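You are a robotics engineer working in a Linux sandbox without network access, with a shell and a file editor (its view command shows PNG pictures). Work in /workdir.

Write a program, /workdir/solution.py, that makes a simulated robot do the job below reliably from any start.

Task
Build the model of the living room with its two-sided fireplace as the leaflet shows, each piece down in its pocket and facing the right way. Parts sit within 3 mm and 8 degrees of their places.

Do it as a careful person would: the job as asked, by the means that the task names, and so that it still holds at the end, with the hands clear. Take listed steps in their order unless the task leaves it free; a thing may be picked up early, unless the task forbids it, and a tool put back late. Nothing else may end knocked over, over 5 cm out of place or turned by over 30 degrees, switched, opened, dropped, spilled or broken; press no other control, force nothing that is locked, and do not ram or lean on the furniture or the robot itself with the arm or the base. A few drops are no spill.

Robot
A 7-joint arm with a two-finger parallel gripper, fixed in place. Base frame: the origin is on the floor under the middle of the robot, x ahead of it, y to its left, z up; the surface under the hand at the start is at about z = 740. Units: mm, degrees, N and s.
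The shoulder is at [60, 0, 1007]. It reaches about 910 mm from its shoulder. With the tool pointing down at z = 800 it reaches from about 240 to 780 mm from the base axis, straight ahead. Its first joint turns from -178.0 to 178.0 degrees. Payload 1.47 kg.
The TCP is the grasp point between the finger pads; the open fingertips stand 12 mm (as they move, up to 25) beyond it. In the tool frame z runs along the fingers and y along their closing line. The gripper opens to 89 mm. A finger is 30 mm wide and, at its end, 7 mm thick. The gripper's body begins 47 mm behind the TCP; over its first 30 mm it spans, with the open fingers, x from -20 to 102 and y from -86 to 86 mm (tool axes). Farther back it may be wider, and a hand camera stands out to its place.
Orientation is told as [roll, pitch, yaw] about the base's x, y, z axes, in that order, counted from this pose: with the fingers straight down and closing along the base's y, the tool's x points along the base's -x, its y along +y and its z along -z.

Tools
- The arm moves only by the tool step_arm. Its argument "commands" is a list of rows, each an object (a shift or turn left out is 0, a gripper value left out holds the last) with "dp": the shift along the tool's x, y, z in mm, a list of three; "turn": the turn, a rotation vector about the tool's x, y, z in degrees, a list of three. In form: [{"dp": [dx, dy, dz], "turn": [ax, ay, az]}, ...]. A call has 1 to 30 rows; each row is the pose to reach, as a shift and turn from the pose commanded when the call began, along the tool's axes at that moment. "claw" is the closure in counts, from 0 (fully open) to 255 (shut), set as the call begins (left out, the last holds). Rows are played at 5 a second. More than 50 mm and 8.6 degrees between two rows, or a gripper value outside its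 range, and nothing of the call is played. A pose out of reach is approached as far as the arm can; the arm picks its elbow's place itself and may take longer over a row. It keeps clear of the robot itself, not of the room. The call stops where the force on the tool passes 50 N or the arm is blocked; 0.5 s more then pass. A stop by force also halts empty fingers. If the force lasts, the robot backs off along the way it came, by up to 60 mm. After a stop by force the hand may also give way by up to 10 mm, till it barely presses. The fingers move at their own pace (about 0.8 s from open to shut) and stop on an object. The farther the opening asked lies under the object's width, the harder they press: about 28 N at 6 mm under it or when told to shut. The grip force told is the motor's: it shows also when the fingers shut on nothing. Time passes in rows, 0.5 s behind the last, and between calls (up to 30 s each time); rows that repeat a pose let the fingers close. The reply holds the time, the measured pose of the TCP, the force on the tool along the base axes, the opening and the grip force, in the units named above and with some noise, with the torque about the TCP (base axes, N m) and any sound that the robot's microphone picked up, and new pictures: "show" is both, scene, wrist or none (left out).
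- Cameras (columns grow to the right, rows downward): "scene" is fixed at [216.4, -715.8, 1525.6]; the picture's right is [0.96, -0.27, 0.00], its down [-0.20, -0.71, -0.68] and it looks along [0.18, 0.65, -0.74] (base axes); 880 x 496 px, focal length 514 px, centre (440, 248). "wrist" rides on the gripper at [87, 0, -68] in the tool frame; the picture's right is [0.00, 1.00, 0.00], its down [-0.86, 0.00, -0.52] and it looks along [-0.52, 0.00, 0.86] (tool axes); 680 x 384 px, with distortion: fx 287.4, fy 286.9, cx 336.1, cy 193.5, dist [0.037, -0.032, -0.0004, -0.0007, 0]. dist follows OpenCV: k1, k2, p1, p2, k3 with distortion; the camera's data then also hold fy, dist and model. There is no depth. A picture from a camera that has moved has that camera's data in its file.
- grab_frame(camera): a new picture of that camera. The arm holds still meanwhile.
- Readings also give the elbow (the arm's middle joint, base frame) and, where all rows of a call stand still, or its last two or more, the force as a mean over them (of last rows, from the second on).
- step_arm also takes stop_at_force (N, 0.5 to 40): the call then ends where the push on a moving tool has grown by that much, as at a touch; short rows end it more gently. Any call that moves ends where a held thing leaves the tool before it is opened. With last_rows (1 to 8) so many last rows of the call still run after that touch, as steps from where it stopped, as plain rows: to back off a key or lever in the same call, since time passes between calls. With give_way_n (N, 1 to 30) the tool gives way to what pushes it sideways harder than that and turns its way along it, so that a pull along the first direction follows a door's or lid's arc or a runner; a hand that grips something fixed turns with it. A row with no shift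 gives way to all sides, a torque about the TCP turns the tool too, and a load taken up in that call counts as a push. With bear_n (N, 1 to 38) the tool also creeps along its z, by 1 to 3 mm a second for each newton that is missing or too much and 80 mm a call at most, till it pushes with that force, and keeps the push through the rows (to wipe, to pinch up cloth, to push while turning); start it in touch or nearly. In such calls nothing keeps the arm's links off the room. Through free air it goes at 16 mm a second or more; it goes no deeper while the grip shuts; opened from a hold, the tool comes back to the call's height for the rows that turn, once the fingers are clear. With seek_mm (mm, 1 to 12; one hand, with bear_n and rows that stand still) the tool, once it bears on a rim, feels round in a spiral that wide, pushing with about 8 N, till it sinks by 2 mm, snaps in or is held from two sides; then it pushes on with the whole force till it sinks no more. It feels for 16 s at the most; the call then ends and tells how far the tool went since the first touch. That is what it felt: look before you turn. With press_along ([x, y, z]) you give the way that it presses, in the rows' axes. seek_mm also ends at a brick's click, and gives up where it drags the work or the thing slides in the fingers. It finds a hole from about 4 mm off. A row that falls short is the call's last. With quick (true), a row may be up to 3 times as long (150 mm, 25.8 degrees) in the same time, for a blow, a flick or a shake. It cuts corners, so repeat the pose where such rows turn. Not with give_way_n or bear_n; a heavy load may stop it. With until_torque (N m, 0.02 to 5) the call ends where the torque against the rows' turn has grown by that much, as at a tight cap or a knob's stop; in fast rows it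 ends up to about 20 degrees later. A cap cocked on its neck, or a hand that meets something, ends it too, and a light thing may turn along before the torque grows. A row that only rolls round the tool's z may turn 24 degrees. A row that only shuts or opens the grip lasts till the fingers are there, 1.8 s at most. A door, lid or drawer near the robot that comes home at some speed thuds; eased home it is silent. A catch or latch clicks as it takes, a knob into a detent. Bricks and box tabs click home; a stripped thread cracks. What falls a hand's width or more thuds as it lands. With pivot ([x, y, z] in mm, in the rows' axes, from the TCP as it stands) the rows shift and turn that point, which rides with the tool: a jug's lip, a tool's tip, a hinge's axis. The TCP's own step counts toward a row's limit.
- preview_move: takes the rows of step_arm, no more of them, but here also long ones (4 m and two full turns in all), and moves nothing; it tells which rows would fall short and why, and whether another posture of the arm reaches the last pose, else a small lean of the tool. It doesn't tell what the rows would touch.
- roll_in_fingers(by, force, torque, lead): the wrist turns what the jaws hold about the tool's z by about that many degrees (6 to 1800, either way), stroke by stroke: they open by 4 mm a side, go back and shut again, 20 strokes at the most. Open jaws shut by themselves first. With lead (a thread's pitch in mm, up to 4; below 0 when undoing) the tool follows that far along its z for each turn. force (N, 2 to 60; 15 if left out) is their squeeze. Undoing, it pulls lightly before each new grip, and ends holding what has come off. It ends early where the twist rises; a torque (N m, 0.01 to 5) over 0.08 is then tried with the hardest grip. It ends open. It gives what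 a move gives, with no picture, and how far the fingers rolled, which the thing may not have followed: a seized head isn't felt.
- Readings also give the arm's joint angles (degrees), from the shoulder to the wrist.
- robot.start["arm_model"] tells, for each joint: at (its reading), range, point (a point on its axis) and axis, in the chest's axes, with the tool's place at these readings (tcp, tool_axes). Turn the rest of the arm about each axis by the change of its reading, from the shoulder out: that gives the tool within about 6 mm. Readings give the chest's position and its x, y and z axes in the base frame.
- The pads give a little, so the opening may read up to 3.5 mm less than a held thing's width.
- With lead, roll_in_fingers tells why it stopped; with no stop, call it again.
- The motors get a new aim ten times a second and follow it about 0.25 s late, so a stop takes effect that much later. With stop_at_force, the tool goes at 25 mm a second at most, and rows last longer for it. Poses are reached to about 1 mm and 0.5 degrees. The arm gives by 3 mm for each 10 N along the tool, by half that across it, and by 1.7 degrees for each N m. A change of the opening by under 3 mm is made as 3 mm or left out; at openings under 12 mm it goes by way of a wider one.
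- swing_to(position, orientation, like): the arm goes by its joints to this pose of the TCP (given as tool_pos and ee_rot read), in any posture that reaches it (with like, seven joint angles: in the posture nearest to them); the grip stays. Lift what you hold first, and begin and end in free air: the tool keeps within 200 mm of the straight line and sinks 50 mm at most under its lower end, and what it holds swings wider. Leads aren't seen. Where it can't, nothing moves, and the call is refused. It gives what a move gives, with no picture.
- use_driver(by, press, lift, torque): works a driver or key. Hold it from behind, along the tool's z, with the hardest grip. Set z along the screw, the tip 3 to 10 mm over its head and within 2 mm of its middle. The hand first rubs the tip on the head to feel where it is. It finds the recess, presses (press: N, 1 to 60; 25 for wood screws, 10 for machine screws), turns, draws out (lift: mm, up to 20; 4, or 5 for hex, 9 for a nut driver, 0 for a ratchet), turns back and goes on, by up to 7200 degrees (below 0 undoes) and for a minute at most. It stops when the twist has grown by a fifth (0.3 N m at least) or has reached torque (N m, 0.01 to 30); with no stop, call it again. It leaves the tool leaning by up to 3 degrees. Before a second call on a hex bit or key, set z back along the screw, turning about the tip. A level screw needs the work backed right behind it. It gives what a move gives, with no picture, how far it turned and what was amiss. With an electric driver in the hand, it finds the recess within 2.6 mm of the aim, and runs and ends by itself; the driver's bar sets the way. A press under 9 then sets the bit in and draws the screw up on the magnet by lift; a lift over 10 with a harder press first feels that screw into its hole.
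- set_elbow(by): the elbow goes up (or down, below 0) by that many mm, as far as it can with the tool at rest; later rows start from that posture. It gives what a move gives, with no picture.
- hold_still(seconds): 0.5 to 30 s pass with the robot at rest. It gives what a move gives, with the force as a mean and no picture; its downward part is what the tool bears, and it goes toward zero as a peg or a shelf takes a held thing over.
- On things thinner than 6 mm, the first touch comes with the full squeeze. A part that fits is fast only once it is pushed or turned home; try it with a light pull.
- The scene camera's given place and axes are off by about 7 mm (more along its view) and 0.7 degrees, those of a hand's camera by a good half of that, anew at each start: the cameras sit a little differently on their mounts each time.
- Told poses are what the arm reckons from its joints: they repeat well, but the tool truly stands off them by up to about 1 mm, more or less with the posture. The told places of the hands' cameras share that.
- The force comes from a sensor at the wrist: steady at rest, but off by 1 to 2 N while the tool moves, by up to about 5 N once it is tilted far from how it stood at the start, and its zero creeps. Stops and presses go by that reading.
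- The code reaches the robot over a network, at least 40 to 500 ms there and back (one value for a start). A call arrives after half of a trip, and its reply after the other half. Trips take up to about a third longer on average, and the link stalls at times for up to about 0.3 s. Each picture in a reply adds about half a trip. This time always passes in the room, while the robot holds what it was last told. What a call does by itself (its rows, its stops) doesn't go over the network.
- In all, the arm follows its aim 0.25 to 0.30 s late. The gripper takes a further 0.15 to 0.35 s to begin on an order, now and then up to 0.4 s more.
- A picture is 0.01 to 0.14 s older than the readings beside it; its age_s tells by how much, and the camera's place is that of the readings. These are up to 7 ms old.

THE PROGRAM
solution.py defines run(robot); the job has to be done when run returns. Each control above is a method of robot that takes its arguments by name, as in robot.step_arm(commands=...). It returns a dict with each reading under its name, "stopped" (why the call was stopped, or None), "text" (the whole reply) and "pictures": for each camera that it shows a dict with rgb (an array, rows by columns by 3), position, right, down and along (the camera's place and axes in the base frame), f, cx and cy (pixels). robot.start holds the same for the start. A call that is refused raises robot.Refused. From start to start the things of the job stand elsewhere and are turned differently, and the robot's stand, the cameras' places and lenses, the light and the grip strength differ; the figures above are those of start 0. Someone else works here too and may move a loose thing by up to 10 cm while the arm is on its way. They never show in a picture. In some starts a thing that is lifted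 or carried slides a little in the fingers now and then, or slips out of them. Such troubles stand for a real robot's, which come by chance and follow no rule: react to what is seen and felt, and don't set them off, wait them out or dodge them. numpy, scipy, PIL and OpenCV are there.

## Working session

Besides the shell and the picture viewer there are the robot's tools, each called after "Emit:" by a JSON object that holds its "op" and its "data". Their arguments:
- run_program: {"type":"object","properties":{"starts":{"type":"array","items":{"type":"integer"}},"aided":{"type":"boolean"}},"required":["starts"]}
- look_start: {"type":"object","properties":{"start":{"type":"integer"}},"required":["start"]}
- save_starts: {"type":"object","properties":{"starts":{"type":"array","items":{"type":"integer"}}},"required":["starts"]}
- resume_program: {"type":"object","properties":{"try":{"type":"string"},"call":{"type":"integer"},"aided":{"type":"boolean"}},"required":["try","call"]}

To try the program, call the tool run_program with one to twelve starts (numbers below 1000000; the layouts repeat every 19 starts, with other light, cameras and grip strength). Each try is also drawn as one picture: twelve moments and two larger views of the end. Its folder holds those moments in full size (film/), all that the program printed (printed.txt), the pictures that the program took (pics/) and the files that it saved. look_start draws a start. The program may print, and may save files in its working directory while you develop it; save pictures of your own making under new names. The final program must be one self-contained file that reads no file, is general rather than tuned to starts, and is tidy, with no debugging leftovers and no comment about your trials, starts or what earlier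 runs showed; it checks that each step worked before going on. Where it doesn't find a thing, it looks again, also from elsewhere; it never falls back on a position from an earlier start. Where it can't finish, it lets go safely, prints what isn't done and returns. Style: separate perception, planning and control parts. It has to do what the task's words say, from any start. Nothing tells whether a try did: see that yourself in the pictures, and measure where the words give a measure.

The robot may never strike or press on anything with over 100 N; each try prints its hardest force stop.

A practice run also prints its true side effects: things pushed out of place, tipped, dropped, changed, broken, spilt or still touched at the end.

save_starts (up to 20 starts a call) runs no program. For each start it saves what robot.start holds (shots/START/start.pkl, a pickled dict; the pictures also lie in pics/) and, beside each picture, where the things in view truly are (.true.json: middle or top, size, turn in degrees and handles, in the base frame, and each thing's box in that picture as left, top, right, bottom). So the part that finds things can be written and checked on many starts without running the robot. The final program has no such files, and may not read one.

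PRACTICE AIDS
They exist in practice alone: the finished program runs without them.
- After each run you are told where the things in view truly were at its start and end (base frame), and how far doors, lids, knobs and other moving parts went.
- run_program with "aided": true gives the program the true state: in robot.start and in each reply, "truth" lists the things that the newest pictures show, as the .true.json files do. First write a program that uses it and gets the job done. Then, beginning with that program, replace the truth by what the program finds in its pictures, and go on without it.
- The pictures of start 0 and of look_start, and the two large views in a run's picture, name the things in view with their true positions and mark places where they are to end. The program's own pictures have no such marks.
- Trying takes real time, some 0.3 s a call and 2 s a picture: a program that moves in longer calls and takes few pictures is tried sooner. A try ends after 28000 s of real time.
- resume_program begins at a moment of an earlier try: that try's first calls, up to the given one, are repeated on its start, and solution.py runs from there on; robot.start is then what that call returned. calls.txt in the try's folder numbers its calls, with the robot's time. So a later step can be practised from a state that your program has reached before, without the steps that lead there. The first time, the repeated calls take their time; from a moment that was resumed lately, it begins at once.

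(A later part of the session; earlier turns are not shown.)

```bash
cd /workdir && cat src/a_geometry.py src/b_kit.py src/c_robot.py
```

```text
import copy
import itertools
from collections import Counter
from contextlib import suppress
from dataclasses import dataclass, field
from functools import cache, cached_property

import cv2
import numpy as np
from scipy import ndimage
from scipy.spatial import ConvexHull, cKDTree
from scipy.spatial.transform import Rotation

# ======================================================================================
# Geometry: poses are 4 x 4 matrices, lengths are in mm and angles in degrees
# ======================================================================================

UP = np.array([0.0, 0.0, 1.0])


def unit(v):
    v = np.asarray(v, float)
    return v / np.maximum(np.linalg.norm(v, axis=-1, keepdims=True), 1e-12)


def dot(a, b):
    return np.einsum("...i,...i->...", a, b)


def first(pair):
    return pair[0]


def turn(vector):
    return Rotation.from_rotvec(vector, degrees=True).as_matrix()


def turn_vector(matrix):
    return Rotation.from_matrix(matrix).as_rotvec(degrees=True)


def make_pose(position=(0, 0, 0), rotation=np.eye(3)):
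    pose = np.eye(4)
    pose[:3, :3], pose[:3, 3] = rotation, position
    return pose


def flat_pose(x, y, z, yaw=0.0):
    return make_pose((x, y, z), turn(UP * yaw))


def inverse(pose):
    return np.linalg.inv(pose)


def apply(pose, points):
    return np.asarray(points) @ pose[:3, :3].T + pose[:3, 3]


def shifted(pose, by):
    return make_pose(pose[:3, 3] + by, pose[:3, :3])


def nudged(pose, twist):
    """The pose shifted by twist[:3] and turned about its own origin by twist[3:], in outer axes."""
    return make_pose(pose[:3, 3] + twist[:3], turn(twist[3:]) @ pose[:3, :3])


def twist_between(start, end):
    return np.r_[end[:3, 3] - start[:3, 3], turn_vector(end[:3, :3] @ start[:3, :3].T)]


def heading(vector):
    return np.degrees(np.arctan2(vector[1], vector[0]))


def direction(angle):
    return np.array([np.cos(np.radians(angle)), np.sin(np.radians(angle)), 0.0])


def wrap(angle, period=360.0):
    return (angle + period / 2) % period - period / 2


def angle_between(a, b):
    return np.degrees(np.arccos(np.clip(dot(unit(a), unit(b)), -1, 1)))


def spread(low, high, step):
    """The middles of equal cells, about one step long, that fill the interval."""
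    count = max(1, round((high - low) / step))
    return low + (np.arange(count) + 0.5) * (high - low) / count


def lattice(*axes):
    return np.stack(np.meshgrid(*axes, indexing="ij"), -1).reshape(-1, len(axes)).astype(float)


def thinned(points, step):
    """The indices of one point for each cell of that size."""
    return np.unique(np.floor(points / step + 0.37), axis=0, return_index=True)[1]


class Box:
    """A block of one material; a block of AIR is a recess in the solids listed before it."""

    def __init__(self, material, x, y, z, bevel=0.0):
        spans = [(-s / 2, s / 2) if np.isscalar(s) else s for s in (x, y, z)]
        self.material, self.bevel = material, bevel
        self.low, self.high = np.array(spans, float).T

    def contains(self, points):
        return np.all((points > self.low) & (points < self.high), -1)

    def creases(self, step):
        """Points along the edges, with the edges' directions."""
        for axis in range(3):
            axes = [(self.low[i], self.high[i]) for i in range(3)]
            if self.high[axis] - self.low[axis] > 3:
                axes[axis] = spread(self.low[axis] + 1, self.high[axis] - 1, step)
                points = lattice(*axes)
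                yield points, np.tile(np.eye(3)[axis], (len(points), 1))

    def faces(self, step):
        """Points on the faces, with their outward normals and the area each stands for."""
        for axis, side in itertools.product(range(3), (-1, 1)):
            axes = [spread(self.low[i], self.high[i], step) for i in range(3)]
            axes[axis] = [self.high[axis] if side > 0 else self.low[axis]]
            points = lattice(*axes)
            area = np.prod(np.delete(self.high - self.low, axis)) / len(points)
            yield points, np.tile(side * np.eye(3)[axis], (len(points), 1)), area


class Lathe:
    """A turned solid about an upright axis, given as (radius, height) from the bottom up."""

    bevel = 0.0

    def __init__(self, material, profile, at=(0.0, 0.0)):
        self.material, self.profile, self.centre = material, np.array(profile, float), np.r_[at, 0.0]
        radius = self.profile[:, 0].max()
        self.low = self.centre + [-radius, -radius, self.profile[0, 1]]
        self.high = self.centre + [radius, radius, self.profile[-1, 1]]

    def contains(self, points):
        p = points - self.centre
        limit = np.interp(p[..., 2], self.profile[:, 1], self.profile[:, 0], left=-1, right=-1)
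        return np.hypot(p[..., 0], p[..., 1]) < limit

    def ring(self, radius, height, step):
        angles = spread(0, 2 * np.pi, min(step / max(radius, 0.1), 1.0))
        outward = np.c_[np.cos(angles), np.sin(angles), np.zeros(len(angles))]
        return self.centre + radius * outward + UP * height, outward

    def creases(self, step):
        for radius, height in self.profile[self.profile[:, 0] > 1.5]:
            points, outward = self.ring(radius, height, step)
            yield points, np.cross(UP, outward)

    def outline(self, step):
        """Rows of radius, height, the normal's radial and upward parts, and length, along the profile."""
        line = np.vstack([(0, self.low[2]), self.profile, (0, self.high[2])])
        rows = []
        for a, b in zip(line[:-1], line[1:]):
            length, slope = np.linalg.norm(b - a), unit(b - a)
            places = spread(0, length, step) if length > 0 else []
            rows += [(*(a + slope * s), slope[1], -slope[0], length / len(places)) for s in places]
        return np.array(rows)

    def faces(self, step):
        for radius, height, radial, upward, length in self.outline(step):
            points, outward = self.ring(radius, height, step)
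            yield points, radial * outward + upward * UP, 2 * np.pi * radius * length / len(points)

    @cached_property
    def flanks(self):
        rows = self.outline(1.5)
        return rows[rows[:, 2] > 0.2]

    def limbs(self, eye):
        """Where the curved surface turns away from the eye: points, directions and normals."""
        radius, height, radial, upward, _ = self.flanks.T
        eye = eye - self.centre
        cosine = (radius - upward * (eye[2] - height) / radial) / max(np.hypot(eye[0], eye[1]), 1e-6)
        rows = np.tile(np.flatnonzero(np.abs(cosine) < 0.97), 2)
        angle = np.arctan2(eye[1], eye[0]) + np.arccos(cosine[rows]) * np.repeat([1, -1], len(rows) // 2)
        outward = np.c_[np.cos(angle), np.sin(angle), np.zeros(len(angle))]
        points = self.centre + radius[rows, None] * outward + height[rows, None] * UP
        along = radial[rows, None] * UP - upward[rows, None] * outward
        return points, along, radial[rows, None] * outward + upward[rows, None] * UP


class Samples(dict):
    """Named arrays of one length."""

    __getattr__ = dict.__getitem__

    @property
    def count(self):
        return len(next(iter(self.values())))

    def where(self, which):
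        return Samples({name: values[which] for name, values in self.items()})

    @staticmethod
    def joined(parts):
        return Samples({name: np.concatenate([part[name] for part in parts]) for name in parts[0]})


class Shape:
    """A body made of solids, with the samples by which it is found in pictures and kept clear of."""

    def __init__(self, *solids, step=2.0):
        self.solids, self.step = solids, step
        self.low = np.min([s.low for s in solids if s.material != AIR], 0)
        self.high = np.max([s.high for s in solids if s.material != AIR], 0)
        self.middle = (self.low + self.high) / 2
        self.radius = np.linalg.norm(self.high - self.middle)

    def material_at(self, points):
        material = np.zeros(points.shape[:-1], int)
        for solid in self.solids:
            material[solid.contains(points)] = solid.material
        return material

    @cached_property
    def skin(self):
        parts = []
        for solid in self.solids:
            for points, normals, area in solid.faces(1.5 * self.step):
                normals = -normals if solid.material == AIR else normals
                material = self.material_at(points - 0.05 * normals)
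                bare = (self.material_at(points + 0.05 * normals) == AIR) & (material != AIR)
                bare &= (material == solid.material) | (solid.material == AIR)
                parts.append(Samples(point=points, normal=normals, material=material,
                                     area=np.full(len(points), area)).where(bare))
        return Samples.joined(parts)

    @cached_property
    def edges(self):
        """Points on the body's edges, each with the normals, widths and materials of the two faces there."""
        parts = [Samples(point=p, along=t, bevel=np.full(len(p), s.bevel))
                 for s in self.solids for p, t in s.creases(self.step)]
        edges = Samples.joined(parts)
        first = unit(np.cross(edges.along, np.where(np.abs(edges.along[:, 2:]) > 0.9, [1.0, 0, 0], UP)))
        second = np.cross(edges.along, first)
        angles = spread(0, 2 * np.pi, 2 * np.pi / 48)
        ring = np.cos(angles)[:, None] * first[:, None] + np.sin(angles)[:, None] * second[:, None]
        empty = self.material_at(edges.point[:, None] + 0.2 * ring) == AIR
        outward = unit((ring * empty[..., None]).sum(1))
        bend = (np.pi * empty.mean(1) - np.pi / 2)[:, None, None]
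        sideways = np.cross(edges.along, outward)[:, None] * np.array([1, -1])[:, None]
        normals = np.cos(bend) * outward[:, None] + np.sin(bend) * sideways
        runs = np.cos(bend) * sideways - np.sin(bend) * outward[:, None]
        walk = edges.point[:, None, None] + runs[:, :, None] * np.arange(0.5, 12, 0.5)[:, None]
        under = self.material_at(walk - 0.1 * normals[:, :, None])
        same = (under == under[..., :1]) & (self.material_at(walk + 0.3 * normals[:, :, None]) == AIR)
        edges.update(point=edges.point - 0.4 * (edges.bevel * (bend[:, 0, 0] > 0.1))[:, None] * outward,
                     outward=outward, bend=np.degrees(2 * bend[:, 0, 0]), normals=normals,
                     spans=runs * 0.5 * (1 + np.cumprod(same, -1).sum(-1))[..., None], materials=under[..., 0])
        real = empty.any(1) & ~empty.all(1)
        real &= (np.abs(edges.bend) > 25) | (edges.materials[:, 0] != edges.materials[:, 1])
        edges = edges.where(real)
        twins = cKDTree(np.c_[edges.point, 3 * np.abs(edges.along)]).query_pairs(0.5 * self.step, output_type="ndarray")
        return edges.where(~np.isin(np.arange(edges.count), twins[:, 1]))

    @cached_property
    def folds(self):
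        """In how many ways the body looks the same when turned about its upright axis; 0 if it is round."""
        inside = self.skin.point - 0.3 * self.skin.normal
        alike = [np.mean(self.material_at(inside @ turn(UP * angle)) == self.material_at(inside)) > 0.96 for angle in (37, 180)]
        return 0 if alike[0] else 2 if alike[1] else 1

    @cached_property
    def centre_of_mass(self):
        return np.argwhere(self.core).mean(0) + 0.5 + self.low

    @cached_property
    def rests(self):
        """The poses in which the body lies still on level ground under its middle, the upright one first."""
        corners = self.edges.point[ConvexHull(self.edges.point).vertices]
        span = np.arange(-24, 25)
        tips = lattice(span, span if self.folds else [0], [0])
        sides = {0: [(90, 0, 0)], 2: [(90, 0, 0), (0, 90, 0)], 1: [(90, 0, 0), (0, 90, 0), (-90, 0, 0), (0, -90, 0)]}
        rests = [np.eye(4)]
        for side in sides[self.folds] + [(180, 0, 0)]:
            rotations = turn(tips) @ turn(side)
            heights = (rotations[:, 2] @ (self.centre_of_mass - corners).T).max(1) + 0.004 * np.linalg.norm(tips, axis=1)
            dips = (ndimage.minimum_filter(heights.reshape(len(span), -1), 5).ravel() == heights) & (np.abs(tips).max(1) < 24)
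            if dips.any():
                rotation = rotations[np.where(dips, heights, np.inf).argmin()]
                rests.append(make_pose(np.r_[-(rotation @ self.middle)[:2], -(corners @ rotation[2]).min()], rotation))
        return rests

    @cached_property
    def core(self):
        """Millimetre cells that lie well inside the body."""
        axes = [np.arange(a + 0.5, b + 0.5) for a, b in zip(self.low, self.high)]
        cells = lattice(*axes)
        inside = np.ones(len(cells), bool)
        for offset in 0.7 * np.vstack([np.eye(3), -np.eye(3)]):
            inside[inside] = self.material_at(cells[inside] + offset) != AIR
        return inside.reshape([len(a) for a in axes])

    def hides(self, points, eye):
        """Which of the points, in the body's own axes, the body hides from the eye."""
        rays = unit(eye - points)
        rays[np.abs(rays) < 1e-9] = 1e-9
        a, b = (self.low - points) / rays, (self.high - points) / rays
        enter, leave = np.maximum(np.minimum(a, b).max(1), 0.5), np.maximum(a, b).min(1)
        hidden = leave > enter + 1
        if hidden.any():
            enter, depth = enter[hidden], (leave - enter)[hidden]
            steps = enter[:, None] + depth[:, None] * spread(0, 1, 2 / depth.max())
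            cells = (points[hidden, None] + rays[hidden, None] * steps[..., None] - self.low).astype(int)
            cells = np.minimum(cells, np.array(self.core.shape) - 1)
            hidden[hidden] = self.core[cells[..., 0], cells[..., 1], cells[..., 2]].any(1)
        return hidden

    def contours(self, eye):
        """The edges and limbs that face the eye, with their kind and the faces that show beside them."""
        edges = self.edges
        facing = dot(edges.normals, unit(eye - edges.point)[:, None]) > 0
        rim = (facing.sum(1) == 1) & (edges.bend > 0)
        parts = [Samples(point=edges.point, along=edges.along, outward=edges.outward, rim=rim, bend=edges.bend,
                         spans=edges.spans, facing=facing, materials=edges.materials).where(rim | facing.all(1))]
        for solid in self.solids:
            if isinstance(solid, Lathe) and solid.material != AIR:
                points, along, normals = solid.limbs(eye)
                n = len(points)
                parts.append(Samples(point=points, along=along, outward=normals, rim=np.ones(n, bool),
                                     bend=np.full(n, 90.0), spans=np.repeat(-solid.profile[:, 0].max() * normals[:, None], 2, 1),
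                                     facing=np.tile([True, False], (n, 1)), materials=np.full((n, 2), solid.material)
                                     ).where(self.material_at(points + 0.2 * normals) == AIR))
        contours = Samples.joined(parts)
        return contours.where(~self.hides(contours.point + 0.3 * contours.outward, eye))


# ======================================================================================
# The kit: each piece stands on its origin, and its front, if it has one, looks along -y
# ======================================================================================

(AIR, WOOD, POCKET, STONE, BLACK, CORK, TAUPE, TAN, WHITE, BIRCH, SCREEN, GREEN, CREAM, CUSHION, WALNUT,
 FLAME, RED, SHADE, BRASS, LEAF, NAVY, GLASS, LAWN, FELT) = range(24)


# How each material's upper faces look in the light that gives the plate its colour here.
PAINTS = {WOOD: [(190, 156, 110)], POCKET: [(93, 81, 73)], STONE: [(141, 135, 127)], BLACK: [(60, 60, 59)],
          CORK: [(172, 124, 77)], TAUPE: [(161, 142, 119)], TAN: [(180, 133, 88)], WHITE: [(215, 211, 203)],
          BIRCH: [(199, 164, 119)], SCREEN: [(165, 188, 212), (170, 134, 107), (185, 185, 190)], GREEN: [(130, 156, 84)],
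          CREAM: [(200, 186, 155)], CUSHION: [(140, 66, 48)], WALNUT: [(89, 68, 57)], FLAME: [(205, 122, 52)],
          RED: [(165, 66, 58), (128, 70, 65)], SHADE: [(168, 91, 61)], BRASS: [(160, 122, 48)], LEAF: [(78, 108, 66)],
          NAVY: [(62, 69, 84)], GLASS: [(150, 178, 200), (130, 165, 130), (195, 205, 200)], LAWN: [(88, 112, 62)],
          FELT: [(125, 124, 121)]}


def flame(y, tip):
    return Lathe(FLAME, [(3.8, 16), (4.9, 19), (0.3, tip)], (0, y))


SHAPES = {
    "hearth": Shape(Box(STONE, 44, 84, (0, 16)), Box(AIR, 19, 29, (11, 16)),
                    Box(AIR, 31, (21.5, 34.5), (11, 16)), Box(AIR, 31, (-34.5, -21.5), (11, 16))),
    "fire": Shape(Box(WALNUT, 18, 28, (0, 16)), flame(-8.5, 26), flame(0, 30), flame(8.5, 26)),
    "firebox": Shape(Box(BLACK, 30, 68, (0, 46)), Box(AIR, 30, 44, (0, 36)), Box(BLACK, 14, 30, (46, 63))),
    "mantel": Shape(Box(CORK, 42, 78, (0, 10)), Box(AIR, 15, 31, (0, 10))),
    "chimney": Shape(Box(TAUPE, 32, 64, (0, 46))),
    "corner": Shape(Box(TAN, 42, 42, (0, 20), 1), Box(TAN, 42, (11, 21), (20, 42), 1.5),
                    Box(TAN, (11, 21), (-21, 11), (20, 42), 1.5), Box(TAN, (-20.8, 11), (-20.8, 11), (20, 24), 2)),
    "seat": Shape(Box(TAN, 42, 42, (0, 20), 1), Box(TAN, 42, (11, 21), (20, 42), 1.5),
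                  Box(TAN, 41.6, (-20.8, 11), (20, 24), 2)),
    "coffee table": Shape(Box(WHITE, 36, 52, (0, 8), 1), Box(WHITE, 26, 42, (8, 15)), Box(WHITE, 36, 52, (15, 24), 1)),
    "media unit": Shape(Box(WHITE, 104, 26, (0, 19)), Box(BIRCH, 104, 26, (19, 26)), Box(AIR, 33, 17, (22, 26))),
    "television": Shape(Box(BLACK, 33, 16, (0, 3)), Box(BLACK, 10, 5, (3, 8)), Box(BLACK, 64, 7, (8, 45)),
                        Box(SCREEN, 60, (-3.5, -2), (10, 43))),
    "armchair": Shape(Box(CREAM, 36, 38, (0, 23)), Box(CREAM, 36, (10, 19), (23, 52), 1.5),
                      Box(CREAM, (12, 18), (-19, 10), (23, 34), 1.5), Box(CREAM, (-18, -12), (-19, 10), (23, 34), 1.5),
                      Box(CUSHION, 21, (3, 10), (23, 40), 2.5)),
    "ottoman": Shape(Lathe(GREEN, [(13.5, 0), (13.5, 21), (12, 24.2)])),
    "pedestal": Shape(Lathe(WALNUT, [(14, 0), (14, 7), (6, 8), (4, 14), (4, 31), (20, 31), (20, 40)]),
                      Lathe(AIR, [(8, 35), (8, 40)])),
    "vase": Shape(Lathe(RED, [(7.2, 0), (7.2, 6.3), (8.7, 9.3), (9.9, 16.5), (10.1, 22), (7.6, 26.5), (8, 28.5)])),
    "window": Shape(Box(WHITE, 104, 26, (0, 18)), Box(WHITE, 104, (3, 13), (18, 76)),
                    Box(LAWN, 103, (-12.7, 3), (18, 24), 1.5), Box(GLASS, 94, (3, 4), (32, 70))),
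    "lamp": Shape(Lathe(BRASS, [(12.7, 0), (12.7, 7), (2.7, 8), (2.7, 54)]), Lathe(SHADE, [(13, 54), (11.4, 74)])),
    "plant": Shape(Lathe(NAVY, [(12, 0), (12, 23), (10, 24)]), Lathe(LEAF, [(8.5, 24), (12, 28.5), (13.3, 37), (9, 48.5), (0.5, 55)])),
}

TABLE_HEIGHT = 740.0  # roughly; the pictures tell it exactly
PLATE_SIZE = np.array([340.0, 250.0, 20.0])
POCKET_DEPTH = 5.0
BACK_OF_WORKPLACE = 170.0  # farther behind the plate's middle stand the leaflet, the wall and other things

# The pockets' middles and sizes, with x to the right and y upward as in the leaflet's view from above.
POCKETS = [((25, 0), (45, 85)), ((-138, -93), (43, 43)), ((-138, -46), (43, 43)), ((-91, -93), (43, 43)),
           ((-98, 98), (105, 27)), ((-66, -12), (37, 53)), ((138, 42), (39, 37)), ((138, -80), (39, 37)),
           ((104, 100), (105, 27)), ((82, 42), (28,)), ((82, -80), (28,)), ((132, -19), (29,)),
           ((-14, -96), (27,)), ((-4, 98), (25,))]


def pocket(material, middle, size, low, high):
    if len(size) == 1:
        return Lathe(material, [(size[0] / 2, low), (size[0] / 2, high)], middle)
    return Box(material, *[(m - s / 2, m + s / 2) for m, s in zip(middle, size)], (low, high))


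PLATE = Shape(Box(WOOD, *PLATE_SIZE[:2], (-PLATE_SIZE[2], 0)),
              Box(POCKET, *(PLATE_SIZE[:2] - 8), (-POCKET_DEPTH - 2, -POCKET_DEPTH)),
              *[pocket(AIR, middle, size, -POCKET_DEPTH, 0) for middle, size in POCKETS], step=3.0)
TRAY_FLOOR = 5.0
TRAY = Shape(Box(WOOD, 233, 323, (0, 10)), Box(FELT, 220, 310, (4, TRAY_FLOOR)), Box(AIR, 220, 310, (TRAY_FLOOR, 10)), step=3.0)


@dataclass(eq=False)
class Step:
    """A piece's place: on the plate or on an earlier step's piece, and how deep it goes in."""

    kind: str
    x: float = 0.0
    y: float = 0.0
    yaw: float = 0.0
    on: str = "plate"
    floor: float = -POCKET_DEPTH
    depth: float = POCKET_DEPTH

    @property
    def place(self):
        return flat_pose(self.x, self.y, self.floor, self.yaw)


LEAFLET = [
    Step("hearth", 25, 0), Step("fire", on="hearth", floor=11), Step("firebox", on="hearth", floor=11),
    Step("mantel", on="firebox", floor=46, depth=17), Step("chimney", on="firebox", floor=56, depth=7),
    Step("corner", -138, -93, 180), Step("seat", -138, -46, 90), Step("seat", -91, -93, 180),
    Step("media unit", -98, 98), Step("coffee table", -66, -12), Step("television", on="media unit", floor=22, depth=4),
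    Step("armchair", 138, 42, -90), Step("armchair", 138, -80, -90), Step("ottoman", 82, 42), Step("ottoman", 82, -80),
    Step("pedestal", 132, -19), Step("vase", on="pedestal", floor=35),
    Step("window", 104, 100), Step("lamp", -14, -96), Step("plant", -4, 98),
]


# ======================================================================================
# The robot's body: hand outline and arm kinematics
# ======================================================================================

FULL_OPENING = 88.8
HAND_DOWN = np.diag([-1.0, 1.0, -1.0])


def tool_pose(reading):
    return make_pose(reading["tool_pos"], Rotation.from_euler("xyz", reading["ee_rot"], degrees=True).as_matrix() @ HAND_DOWN)


def tip_length(opening):
    """How far the fingertips stand beyond the TCP; their links swing them forward as they close."""
    return np.sqrt(55.0 ** 2 - (opening / 2 - 8.9) ** 2) - 30.0


def finger_blocks(opening):
    """Both fingers and their links as boxes in the tool frame: rows of (low corner, high corner)."""
    # Half width, thickness from the pad's face outward, and the span back from the tip.
    sections = [(15.5, 0, 7, 0, 42), (11, 7, 12.5, 9, 42), (14, 0, 17, 38, 56), (14, -5, 12, 56, 75),
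                (7, 17, 30, 47, 85), (7, 30, 44, 58, 90)]
    tip, blocks = tip_length(opening), []
    for (half, inner, outer, near, far), side in itertools.product(sections, (1, -1)):
        y = sorted(side * (opening / 2 + np.array([inner, outer])))
        blocks.append([(-half, y[0], tip - far), (half, y[1], tip - near)])
    return np.array(blocks)


BODY_BLOCKS = np.array([[(-30, -53, -90), (30, 53, -47)], [(-58, -53, -150), (38, 53, -80)],
                        [(72, -17, -100), (110, 17, -62)], [(30, -8, -135), (90, 8, -85)],
                        [(-45, -55, -195), (45, 55, -150)]], float)


class Kinematics:
    """Forward and inverse kinematics, for many poses at a time."""

    def __init__(self, start):
        model, chest = start["arm_model"], np.array(start["chest position"])
        self.reference = np.array(model["at"])
        self.limits = np.array(model["range"]) + [6, -6]
        self.limits[3, 0] = 30  # short of the stretched elbow
        self.limits[4:6] = [(-120, 120), (8, 170)]  # short of the straight wrist, where it would have to flip
        self.points, self.axes = np.array(model["point"]) + chest, unit(model["axis"])
        self.home = make_pose(np.array(model["tcp"]) + chest, tool_pose(start)[:3, :3])
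        self.shoulder = self.points[1]

    def forward(self, joints):
        """The tool poses, and each joint's point and axis, for rows of joint angles."""
        chain, points, axes = np.tile(np.eye(4), (len(joints), 1, 1)), [], []
        for point, axis, angle in zip(self.points, self.axes, np.radians(joints - self.reference).T):
            points.append(chain[:, :3, :3] @ point + chain[:, :3, 3])
            axes.append(chain[:, :3, :3] @ axis)
            cross = np.cross(np.eye(3), axis)
            link = np.tile(np.eye(4), (len(joints), 1, 1))
            link[:, :3, :3] += np.sin(angle)[:, None, None] * cross + (1 - np.cos(angle))[:, None, None] * cross @ cross
            link[:, :3, 3] = point - link[:, :3, :3] @ point
            chain = chain @ link
        return chain @ self.home, np.stack(points, 1), np.stack(axes, 1)

    def solve(self, poses):
        """Joint angles with the elbow up for the poses, and which of the poses they reach."""
        poses = np.array(poses)
        bearing = heading((poses[:, :3, 3] - self.shoulder).T)
        joints = np.tile([0.0, 15, 0, 95, 0, 65, 0], (len(poses), 1))
        joints[:, 0] = bearing
        joints[:, 6] = wrap(bearing - np.array([split_turn(pose[:3, :3])[0] for pose in poses]) + 180)
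        for _ in range(22):
            reached, points, axes = self.forward(joints)
            error = np.c_[(poses - reached)[:, :3, 3] / 300,
                          np.radians(turn_vector(poses[:, :3, :3] @ reached[:, :3, :3].transpose(0, 2, 1)))]
            jacobian = np.concatenate([np.cross(axes, reached[:, None, :3, 3] - points) / 300, axes], 2)
            jacobian[:, 2] = 0
            step = np.linalg.solve(jacobian @ jacobian.transpose(0, 2, 1) + 3e-4 * np.eye(7), jacobian @ error[..., None])
            step = np.degrees(step[..., 0])
            joints += step * np.minimum(1, 25 / np.maximum(np.abs(step).max(1, keepdims=True), 1e-9))
            joints[:, 6] = wrap(joints[:, 6])
            joints[:, :6] = np.clip(joints[:, :6], *self.limits[:6].T)
        return joints, (np.linalg.norm(error, axis=1) < 2e-3) & (np.abs(joints[:, 6]) < self.limits[6, 1])


def lean_of(rotation):
    """The shortest turn that takes the hand from straight down to where it points."""
    axis = np.cross(-UP, rotation[:, 2])
    return unit(axis) * angle_between(-UP, rotation[:, 2])


def split_turn(rotation):
    """The hand's orientation as a yaw about the vertical, followed by a lean."""
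    lean = lean_of(rotation)
    return heading(-(turn(-lean) @ rotation)[:, 0]), lean


def hand_turn(yaw, lean=(0, 0, 0)):
    return turn(lean) @ turn(np.multiply.outer(yaw, UP)) @ HAND_DOWN
```

```bash
cd /workdir && cat src/d_vision.py
```

```text
# ======================================================================================
# Perception: pictures, edge fitting, the plate and the camera's mount
# ======================================================================================


@dataclass(eq=False)
class Body:
    """A shape at a pose."""

    shape: Shape
    pose: np.ndarray
    kind: str = ""

    @property
    def middle(self):
        return apply(self.pose, self.shape.middle)

    @property
    def points(self):
        return apply(self.pose, np.vstack([self.shape.skin.point, self.shape.edges.point]))

    def covers(self, points):
        """Which of the points lie over or under the body's bounding box."""
        return np.all(np.abs(apply(inverse(self.pose), points) - self.shape.middle)[..., :2] < self.shape.high[:2], -1)

    def overlaps(self, other):
        if np.linalg.norm(self.middle - other.middle) > self.shape.radius + other.shape.radius:
            return False
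        inner = apply(inverse(other.pose) @ self.pose, self.shape.skin.point - 2 * self.shape.skin.normal)
        return np.mean(other.shape.material_at(inner) != AIR) > 0.04

    def stands_over(self, other):
        return bool(other.covers(self.points).any())

    def hides(self, points, eye):
        local = inverse(self.pose)
        return self.shape.hides(apply(local, points), apply(local, eye))


def told_camera(picture):
    left, _, right = np.linalg.svd(np.c_[picture["right"], picture["down"], picture["along"]])
    return make_pose(picture["position"], left @ right)


def sample(image, pixels, interpolation=cv2.INTER_LINEAR):
    """The image's values at an array of pixel places."""
    flat = np.asarray(pixels, np.float32).reshape(-1, 2)
    padded = np.resize(flat, (len(flat) // 512 + 1, 512, 2))
    values = cv2.remap(image, padded, None, interpolation, borderMode=cv2.BORDER_REPLICATE)
    return values.reshape(-1, *image.shape[2:])[:len(flat)].reshape(*pixels.shape[:-1], *image.shape[2:])


class View:
    """A picture with its camera; for the hand's camera also the hand as it stood."""

    def __init__(self, reading, camera="wrist", mount=np.eye(4), gain=1.0):
        picture = reading["pictures"][camera]
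        self.image = cv2.GaussianBlur((picture["rgb"] * gain).astype(np.float32), (0, 0), 0.6)
        self.size = np.array(self.image.shape[1::-1])
        self.focal = np.array([picture["f"], picture.get("fy", picture["f"])])
        self.centre = np.array([picture["cx"], picture["cy"]])
        self.distortion = picture.get("dist", np.zeros(5))
        self.told = told_camera(picture)
        self.pose = self.told @ mount
        self.tool = tool_pose(reading)
        self.fingers = finger_blocks(reading["gripper_width"]) if camera == "wrist" else None

    @property
    def eye(self):
        return self.pose[:3, 3]

    def project(self, points):
        """Pixel places; points behind or far beside the camera land outside the picture."""
        local = (points - self.eye) @ self.pose[:3, :3]
        depth = np.maximum(local[..., 2], 1e-3)
        x, y = np.clip(local[..., 0] / depth, -1.6, 1.6), np.clip(local[..., 1] / depth, -1.1, 1.1)
        k1, k2, p1, p2, k3 = self.distortion
        square = x * x + y * y
        scale = 1 + square * (k1 + square * (k2 + square * k3))
        return self.centre + self.focal * np.stack([x * scale + 2 * p1 * x * y + p2 * (square + 2 * x * x),
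                                                    y * scale + 2 * p2 * x * y + p1 * (square + 2 * y * y)], -1)

    def scale_at(self, points):
        """Pixels to the millimetre."""
        return self.focal[0] / np.maximum((points - self.eye) @ self.pose[:3, 2], 1)

    def frames(self, pixels, border=3):
        return np.all((pixels > border) & (pixels < self.size - 1 - border), -1)

    @cached_property
    def open_mask(self):
        """1 where the picture shows the room, 0 at the fingers and the border."""
        mask = np.zeros(self.image.shape[:2], np.uint8)
        mask[2:-2, 2:-2] = 1
        for block in [] if self.fingers is None else self.fingers[:6]:
            corners = self.project(apply(self.tool, lattice(*(block + [[-1.5], [1.5]]).T)))
            cv2.fillConvexPoly(mask, cv2.convexHull(corners.round().astype(np.int32)), 0)
        return mask

    def behind_fingers(self, points):
        local = inverse(self.tool)
        points, eye = apply(local, points)[:, None], apply(local, self.eye)
        rays = eye - points + 1e-9
        a, b = (self.fingers[:, 0] - 1.2 - points) / rays, (self.fingers[:, 1] + 1.2 - points) / rays
        return (np.maximum(np.minimum(a, b).max(-1), 0) < np.minimum(np.maximum(a, b).min(-1), 1)).any(1)

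    def shows(self, points, others=()):
        """Which points are in the picture and hidden neither by the fingers nor by the other bodies."""
        pixels = self.project(points)
        shown = self.frames(pixels)
        doubtful = shown & (sample(self.open_mask, pixels, cv2.INTER_NEAREST) == 0)
        if doubtful.any() and self.fingers is not None:
            shown[doubtful] = ~self.behind_fingers(points[doubtful])
        if shown.any():
            middle = points[shown].mean(0)
            ray, extent = unit(self.eye - middle), np.linalg.norm(points[shown] - middle, axis=1).max()
            for body in others:
                if np.linalg.norm(np.cross(body.middle - middle, ray)) < extent + body.shape.radius:
                    shown[shown] = ~body.hides(points[shown], self.eye)
        return shown


def visible_contours(view, shape, pose, others):
    """The shape's contours that the view shows, each weighted by how sharply it can be placed."""
    contours = shape.contours(apply(inverse(pose), view.eye))
    contours = contours.where(view.shows(apply(pose, contours.point + 0.3 * contours.outward), others))
    points = apply(pose, contours.point)
    across = unit(np.cross(contours.along @ pose[:3, :3].T, points - view.eye))
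    face_widths = np.abs(dot(contours.spans @ pose[:3, :3].T, across[:, None])) * view.scale_at(points)[:, None]
    crowding = np.clip(np.where(contours.facing, face_widths, np.inf).min(1) / 4.5, 0.3, 1) ** 2
    two_coloured = contours.materials[:, 0] != contours.materials[:, 1]
    weight = np.select([contours.rim, two_coloured, contours.bend > 0], [1.0, 0.5, 0.4], 0.1)
    shadowed = points[:, 2] < apply(pose, shape.edges.point)[:, 2].min() + 1
    foreshortening = np.linalg.norm(np.cross(contours.along @ pose[:3, :3].T, unit(points - view.eye)), axis=1)
    contours["weight"] = weight * crowding * np.where(shadowed, 0.3, 1) * foreshortening
    return contours


def find_edges(view, contours, pose, reach):
    """For each contour point the nearby edge in the picture, as a plane that the point should lie in."""
    points, along = apply(pose, contours.point), contours.along @ pose[:3, :3].T
    pixels = view.project(points)
    tangent = unit(view.project(points + 0.5 * along) - pixels)
    normal = tangent[:, ::-1] * [-1, 1]
    places = np.arange(-reach - 1, reach + 1.1, 0.5)
    line = pixels[:, None] + places[:, None] * normal[:, None]
    profile = sum(sample(view.image, line + side * tangent[:, None], cv2.INTER_CUBIC) for side in (-1.2, 0, 1.2)) / 3
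    change = profile[:, 2:] - profile[:, :-2]
    slope = np.sqrt((change ** 2).mean(-1) + 3 * change.var(-1))
    before, here, after, places = slope[:, :-2], slope[:, 1:-1], slope[:, 2:], places[2:-2]
    merit = ((here >= before) & (here > after)) * here * np.exp(-0.5 * (places / (0.6 * reach)) ** 2)
    best = np.arange(len(points)), merit.argmax(1)
    offset = places[best[1]] + 0.25 * np.clip((before - after)[best] / ((before - 2 * here + after)[best] - 1e-6), -2, 2)
    strength = np.clip((here[best] - 1.5) / 7, 0, 1) * (merit[best] > 0)
    gradient = np.stack([dot(view.project(points + 0.5 * axis) - pixels, normal) * 2 for axis in np.eye(3)], 1)
    return Samples(point=contours.point, gradient=gradient, level=dot(gradient, points) + offset, offset=offset,
                   strength=strength, expected=contours.weight, weight=contours.weight * strength)


def twist_rows(points, gradient, frame):
    """How the edge offsets change with a shift along and a turn about the frame's axes."""
    axes = frame[:3, :3]
    return np.c_[gradient @ axes, np.radians(np.cross(points - frame[:3, 3], gradient) @ axes)]


def moved_in(frame, twist, pose):
    return frame @ make_pose(twist[:3], turn(twist[3:])) @ inverse(frame) @ pose


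def robust_weights(errors, scale):
    return 1 / (1 + (errors / scale) ** 2) ** 2


def fit_pose(shape, pose, views, others, freedom, reaches, frame=None):
    """The pose near the given one at which the shape's contours lie on the pictures' edges.

    freedom tells how far the pose may be off: along and about the axes of the frame, which by
    default is level and lies in the shape's middle.
    """
    frame = make_pose(apply(pose, shape.middle)) if frame is None else frame
    prior, start, twist, contours = np.diag(1 / np.square(freedom, dtype=float)), pose, np.zeros(6), None
    for count, reach in enumerate(reaches):
        if count % 2 == 0:
            contours = [(view, visible_contours(view, shape, pose, others)) for view in views]
        found = [find_edges(view, seen, pose, reach) for view, seen in contours if seen.count]
        if not found:
            break
        edges = Samples.joined(found)
        rows, step = twist_rows(apply(pose, edges.point), edges.gradient, shifted(frame, frame[:3, :3] @ twist[:3])), np.zeros(6)
        for scale in reach * np.array([1.5, 0.8, 0.5, 0.35]):
            weighted = rows.T * edges.weight * robust_weights(edges.offset - rows @ step, scale)
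            step = np.linalg.solve(weighted @ rows + prior, weighted @ edges.offset - prior @ twist)
        twist += step
        pose = moved_in(frame, twist, start)
    return pose


def edge_support(shape, pose, views, others):
    """The share of the shape's contours that lie on edges, and how much contour there is to see."""
    found, expected = 0.0, 1e-6
    for view in views:
        contours = visible_contours(view, shape, pose, others)
        if contours.count:
            edges = find_edges(view, contours, pose, 2.5)
            found += edges.weight @ np.exp(-0.5 * (edges.offset / 0.9) ** 2)
            expected += edges.expected.sum()
    return found / expected, expected


class Hold:
    """Follows a piece in the fingers by the edges that it showed when it was gripped."""

    def __init__(self, shape, grip, pivot, view, others):
        frame = make_pose(apply(view.tool @ grip, shape.middle), view.tool[:3, :3])
        pose = fit_pose(shape, view.tool @ grip, [view], others, [0.3, 0.8, 0.15, 0.4, 0.3, 1], (5, 4, 3, 2, 2), frame)
        contours = visible_contours(view, shape, pose, others)
        edges = find_edges(view, contours, pose, 3)
        corrections = edges.gradient * (edges.offset / dot(edges.gradient, edges.gradient))[:, None]
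        contours["point"] = contours.point + corrections @ pose[:3, :3]
        self.grip, self.pivot, self.shape = inverse(view.tool) @ pose, pivot, shape
        self.imprint, marks = copy.copy(shape), contours.where(edges.strength > 0.3)
        self.imprint.contours = lambda eye: Samples(marks)

    def update(self, view, others):
        """Refits the grip, in case the piece has slid or swung between the pads; gives the share of its edges found."""
        frame, pose = view.tool @ make_pose(self.pivot), view.tool @ self.grip

        def fitted(slide, swing, freedom, reaches):
            start = moved_in(frame, np.array([0, 0, slide, 0, swing, 0]), pose)
            option = fit_pose(self.imprint, start, [view], [], freedom, reaches, frame)
            return edge_support(self.imprint, option, [view], [])[0], option

        options = [fitted(0, 0, [0.05, 0.2, 0.05, 0.1, 0.05, 0.3], (2, 2))]
        if options[0][0] < 0.85 or ALWAYS:
            slides = np.arange(0, 21, 2.5)
            options.append(max((fitted(slide, 0, [0.1, 0.3, 3, 0.2, 0.1, 0.5], (5, 3, 2, 2)) for slide in slides), key=first))
            options.append(max((fitted(slide, swing, [2, 0.3, 3, 0.2, 6, 0.5], (9, 6, 4, 3, 2, 2))
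                                for slide, swing in lattice(slides[::2], np.arange(-45, 46, 9))), key=first))
        self.options = [(s, twist_between(inverse(frame) @ pose @ inverse(self.grip) @ make_pose(self.pivot), inverse(frame) @ o @ inverse(self.grip) @ make_pose(self.pivot))) for s, o in options]  # DEBUG
        support, pose = options[np.argmax([support - 0.07 * rank for rank, (support, _) in enumerate(options)])]
        self.grip = inverse(view.tool) @ pose
        return support


def search_plate(views, centre, extent, yaws, cell):
    """The plate's pose within the extent round the centre, by its pattern of light wood and dark pockets."""
    half = round(240 / cell)
    axis = cell * np.arange(-round(extent / cell) - half, round(extent / cell) + half + 1)
    ground = lattice(axis, axis, [0]) + centre
    wood, votes = np.zeros(len(ground)), np.zeros(len(ground))
    for view in views:
        pixels = view.project(ground)
        shown = sample(view.open_mask, pixels, cv2.INTER_NEAREST)
        red, _, blue = sample(view.image, pixels).T
        wood += shown * np.clip(((red - blue) / (red + 60) - 0.2) * 12, -1, 1)
        votes += shown
    wood = (wood / np.maximum(votes, 1)).reshape(len(axis), -1).astype(np.float32)
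    patch = lattice(*[cell * np.arange(-half, half + 1)] * 2, [-1])
    outside = (np.abs(patch[:, :2]) - PLATE_SIZE[:2] / 2).max(1)
    top = PLATE.material_at(patch) == WOOD
    pockets, surround = ~top & (outside < 0), (outside > 0) & (outside < 20)
    pattern = (top / top.sum() - 0.7 * pockets / pockets.sum() - 0.3 * surround / surround.sum()) / 2
    pattern = pattern.reshape(2 * half + 1, -1).astype(np.float32)
    found = []
    for yaw in yaws:
        turned = cv2.warpAffine(pattern, cv2.getRotationMatrix2D((half, half), float(yaw), 1), pattern.shape)
        _, score, _, (column, row) = cv2.minMaxLoc(cv2.matchTemplate(wood, turned, cv2.TM_CCORR))
        found.append((score, centre[0] + axis[row + half], centre[1] + axis[column + half], yaw))
    score, x, y, yaw = max(found)
    return flat_pose(x, y, centre[2], yaw), score


def white_balance(views, plate):
    """The gains that give the bare plate its usual colour."""
    skin = PLATE.skin
    points = apply(plate, skin.point[(skin.normal[:, 2] > 0.9) & (skin.material == WOOD)][::7])
    return PAINTS[WOOD][0] / np.median([np.median(sample(v.image, v.project(points[v.shows(points)])), 0) for v in views], 0)


def calibrate(views, plate):
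    """The camera's true place on its mount and the plate's pose, from views of the bare plate."""
    measured = []
    for view in views:
        near = heading(plate[:3, 0]) + np.arange(-6, 6.1, 1.5)
        pose, _ = search_plate([view], plate[:3, 3], 50, near, 2.5)
        pose = fit_pose(PLATE, pose, [view], [], [20, 20, 20, 2, 2, 3], (12, 9, 6, 4, 3, 2))
        if edge_support(PLATE, pose, [view], [])[0] > 0.45:
            edges = find_edges(view, visible_contours(view, PLATE, pose, []), pose, 2)
            edges.update(level=edges.level - edges.gradient @ view.eye, gradient=edges.gradient @ view.pose[:3, :3])
            measured.append((view, edges))
    if len(measured) < 4:
        return None
    mount, prior = np.eye(4), np.diag(np.r_[np.full(6, 1e-3), 1e-4, 1e-4, 1e-3, 1, 1, 1e-3])
    for scale in (30, 10, 4, 2, 1, 1, 0.7, 0.7):
        rows, errors = [], []
        for view, edges in measured:
            camera, points = view.told @ mount, apply(plate, edges.point)
            gradient = edges.gradient @ camera[:3, :3].T
            rows.append(np.c_[-twist_rows(points, gradient, camera), twist_rows(points, gradient, make_pose(plate[:3, 3]))])
            errors.append(edges.level - dot(gradient, points - camera[:3, 3]))
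        rows, errors = np.vstack(rows), np.concatenate(errors)
        weighted = rows.T * np.concatenate([edges.weight for _, edges in measured]) * robust_weights(errors, scale)
        step = np.linalg.solve(weighted @ rows + prior, weighted @ errors)
        mount, plate = mount @ nudged(np.eye(4), step[:6]), nudged(plate, step[6:])
    return mount, plate
```

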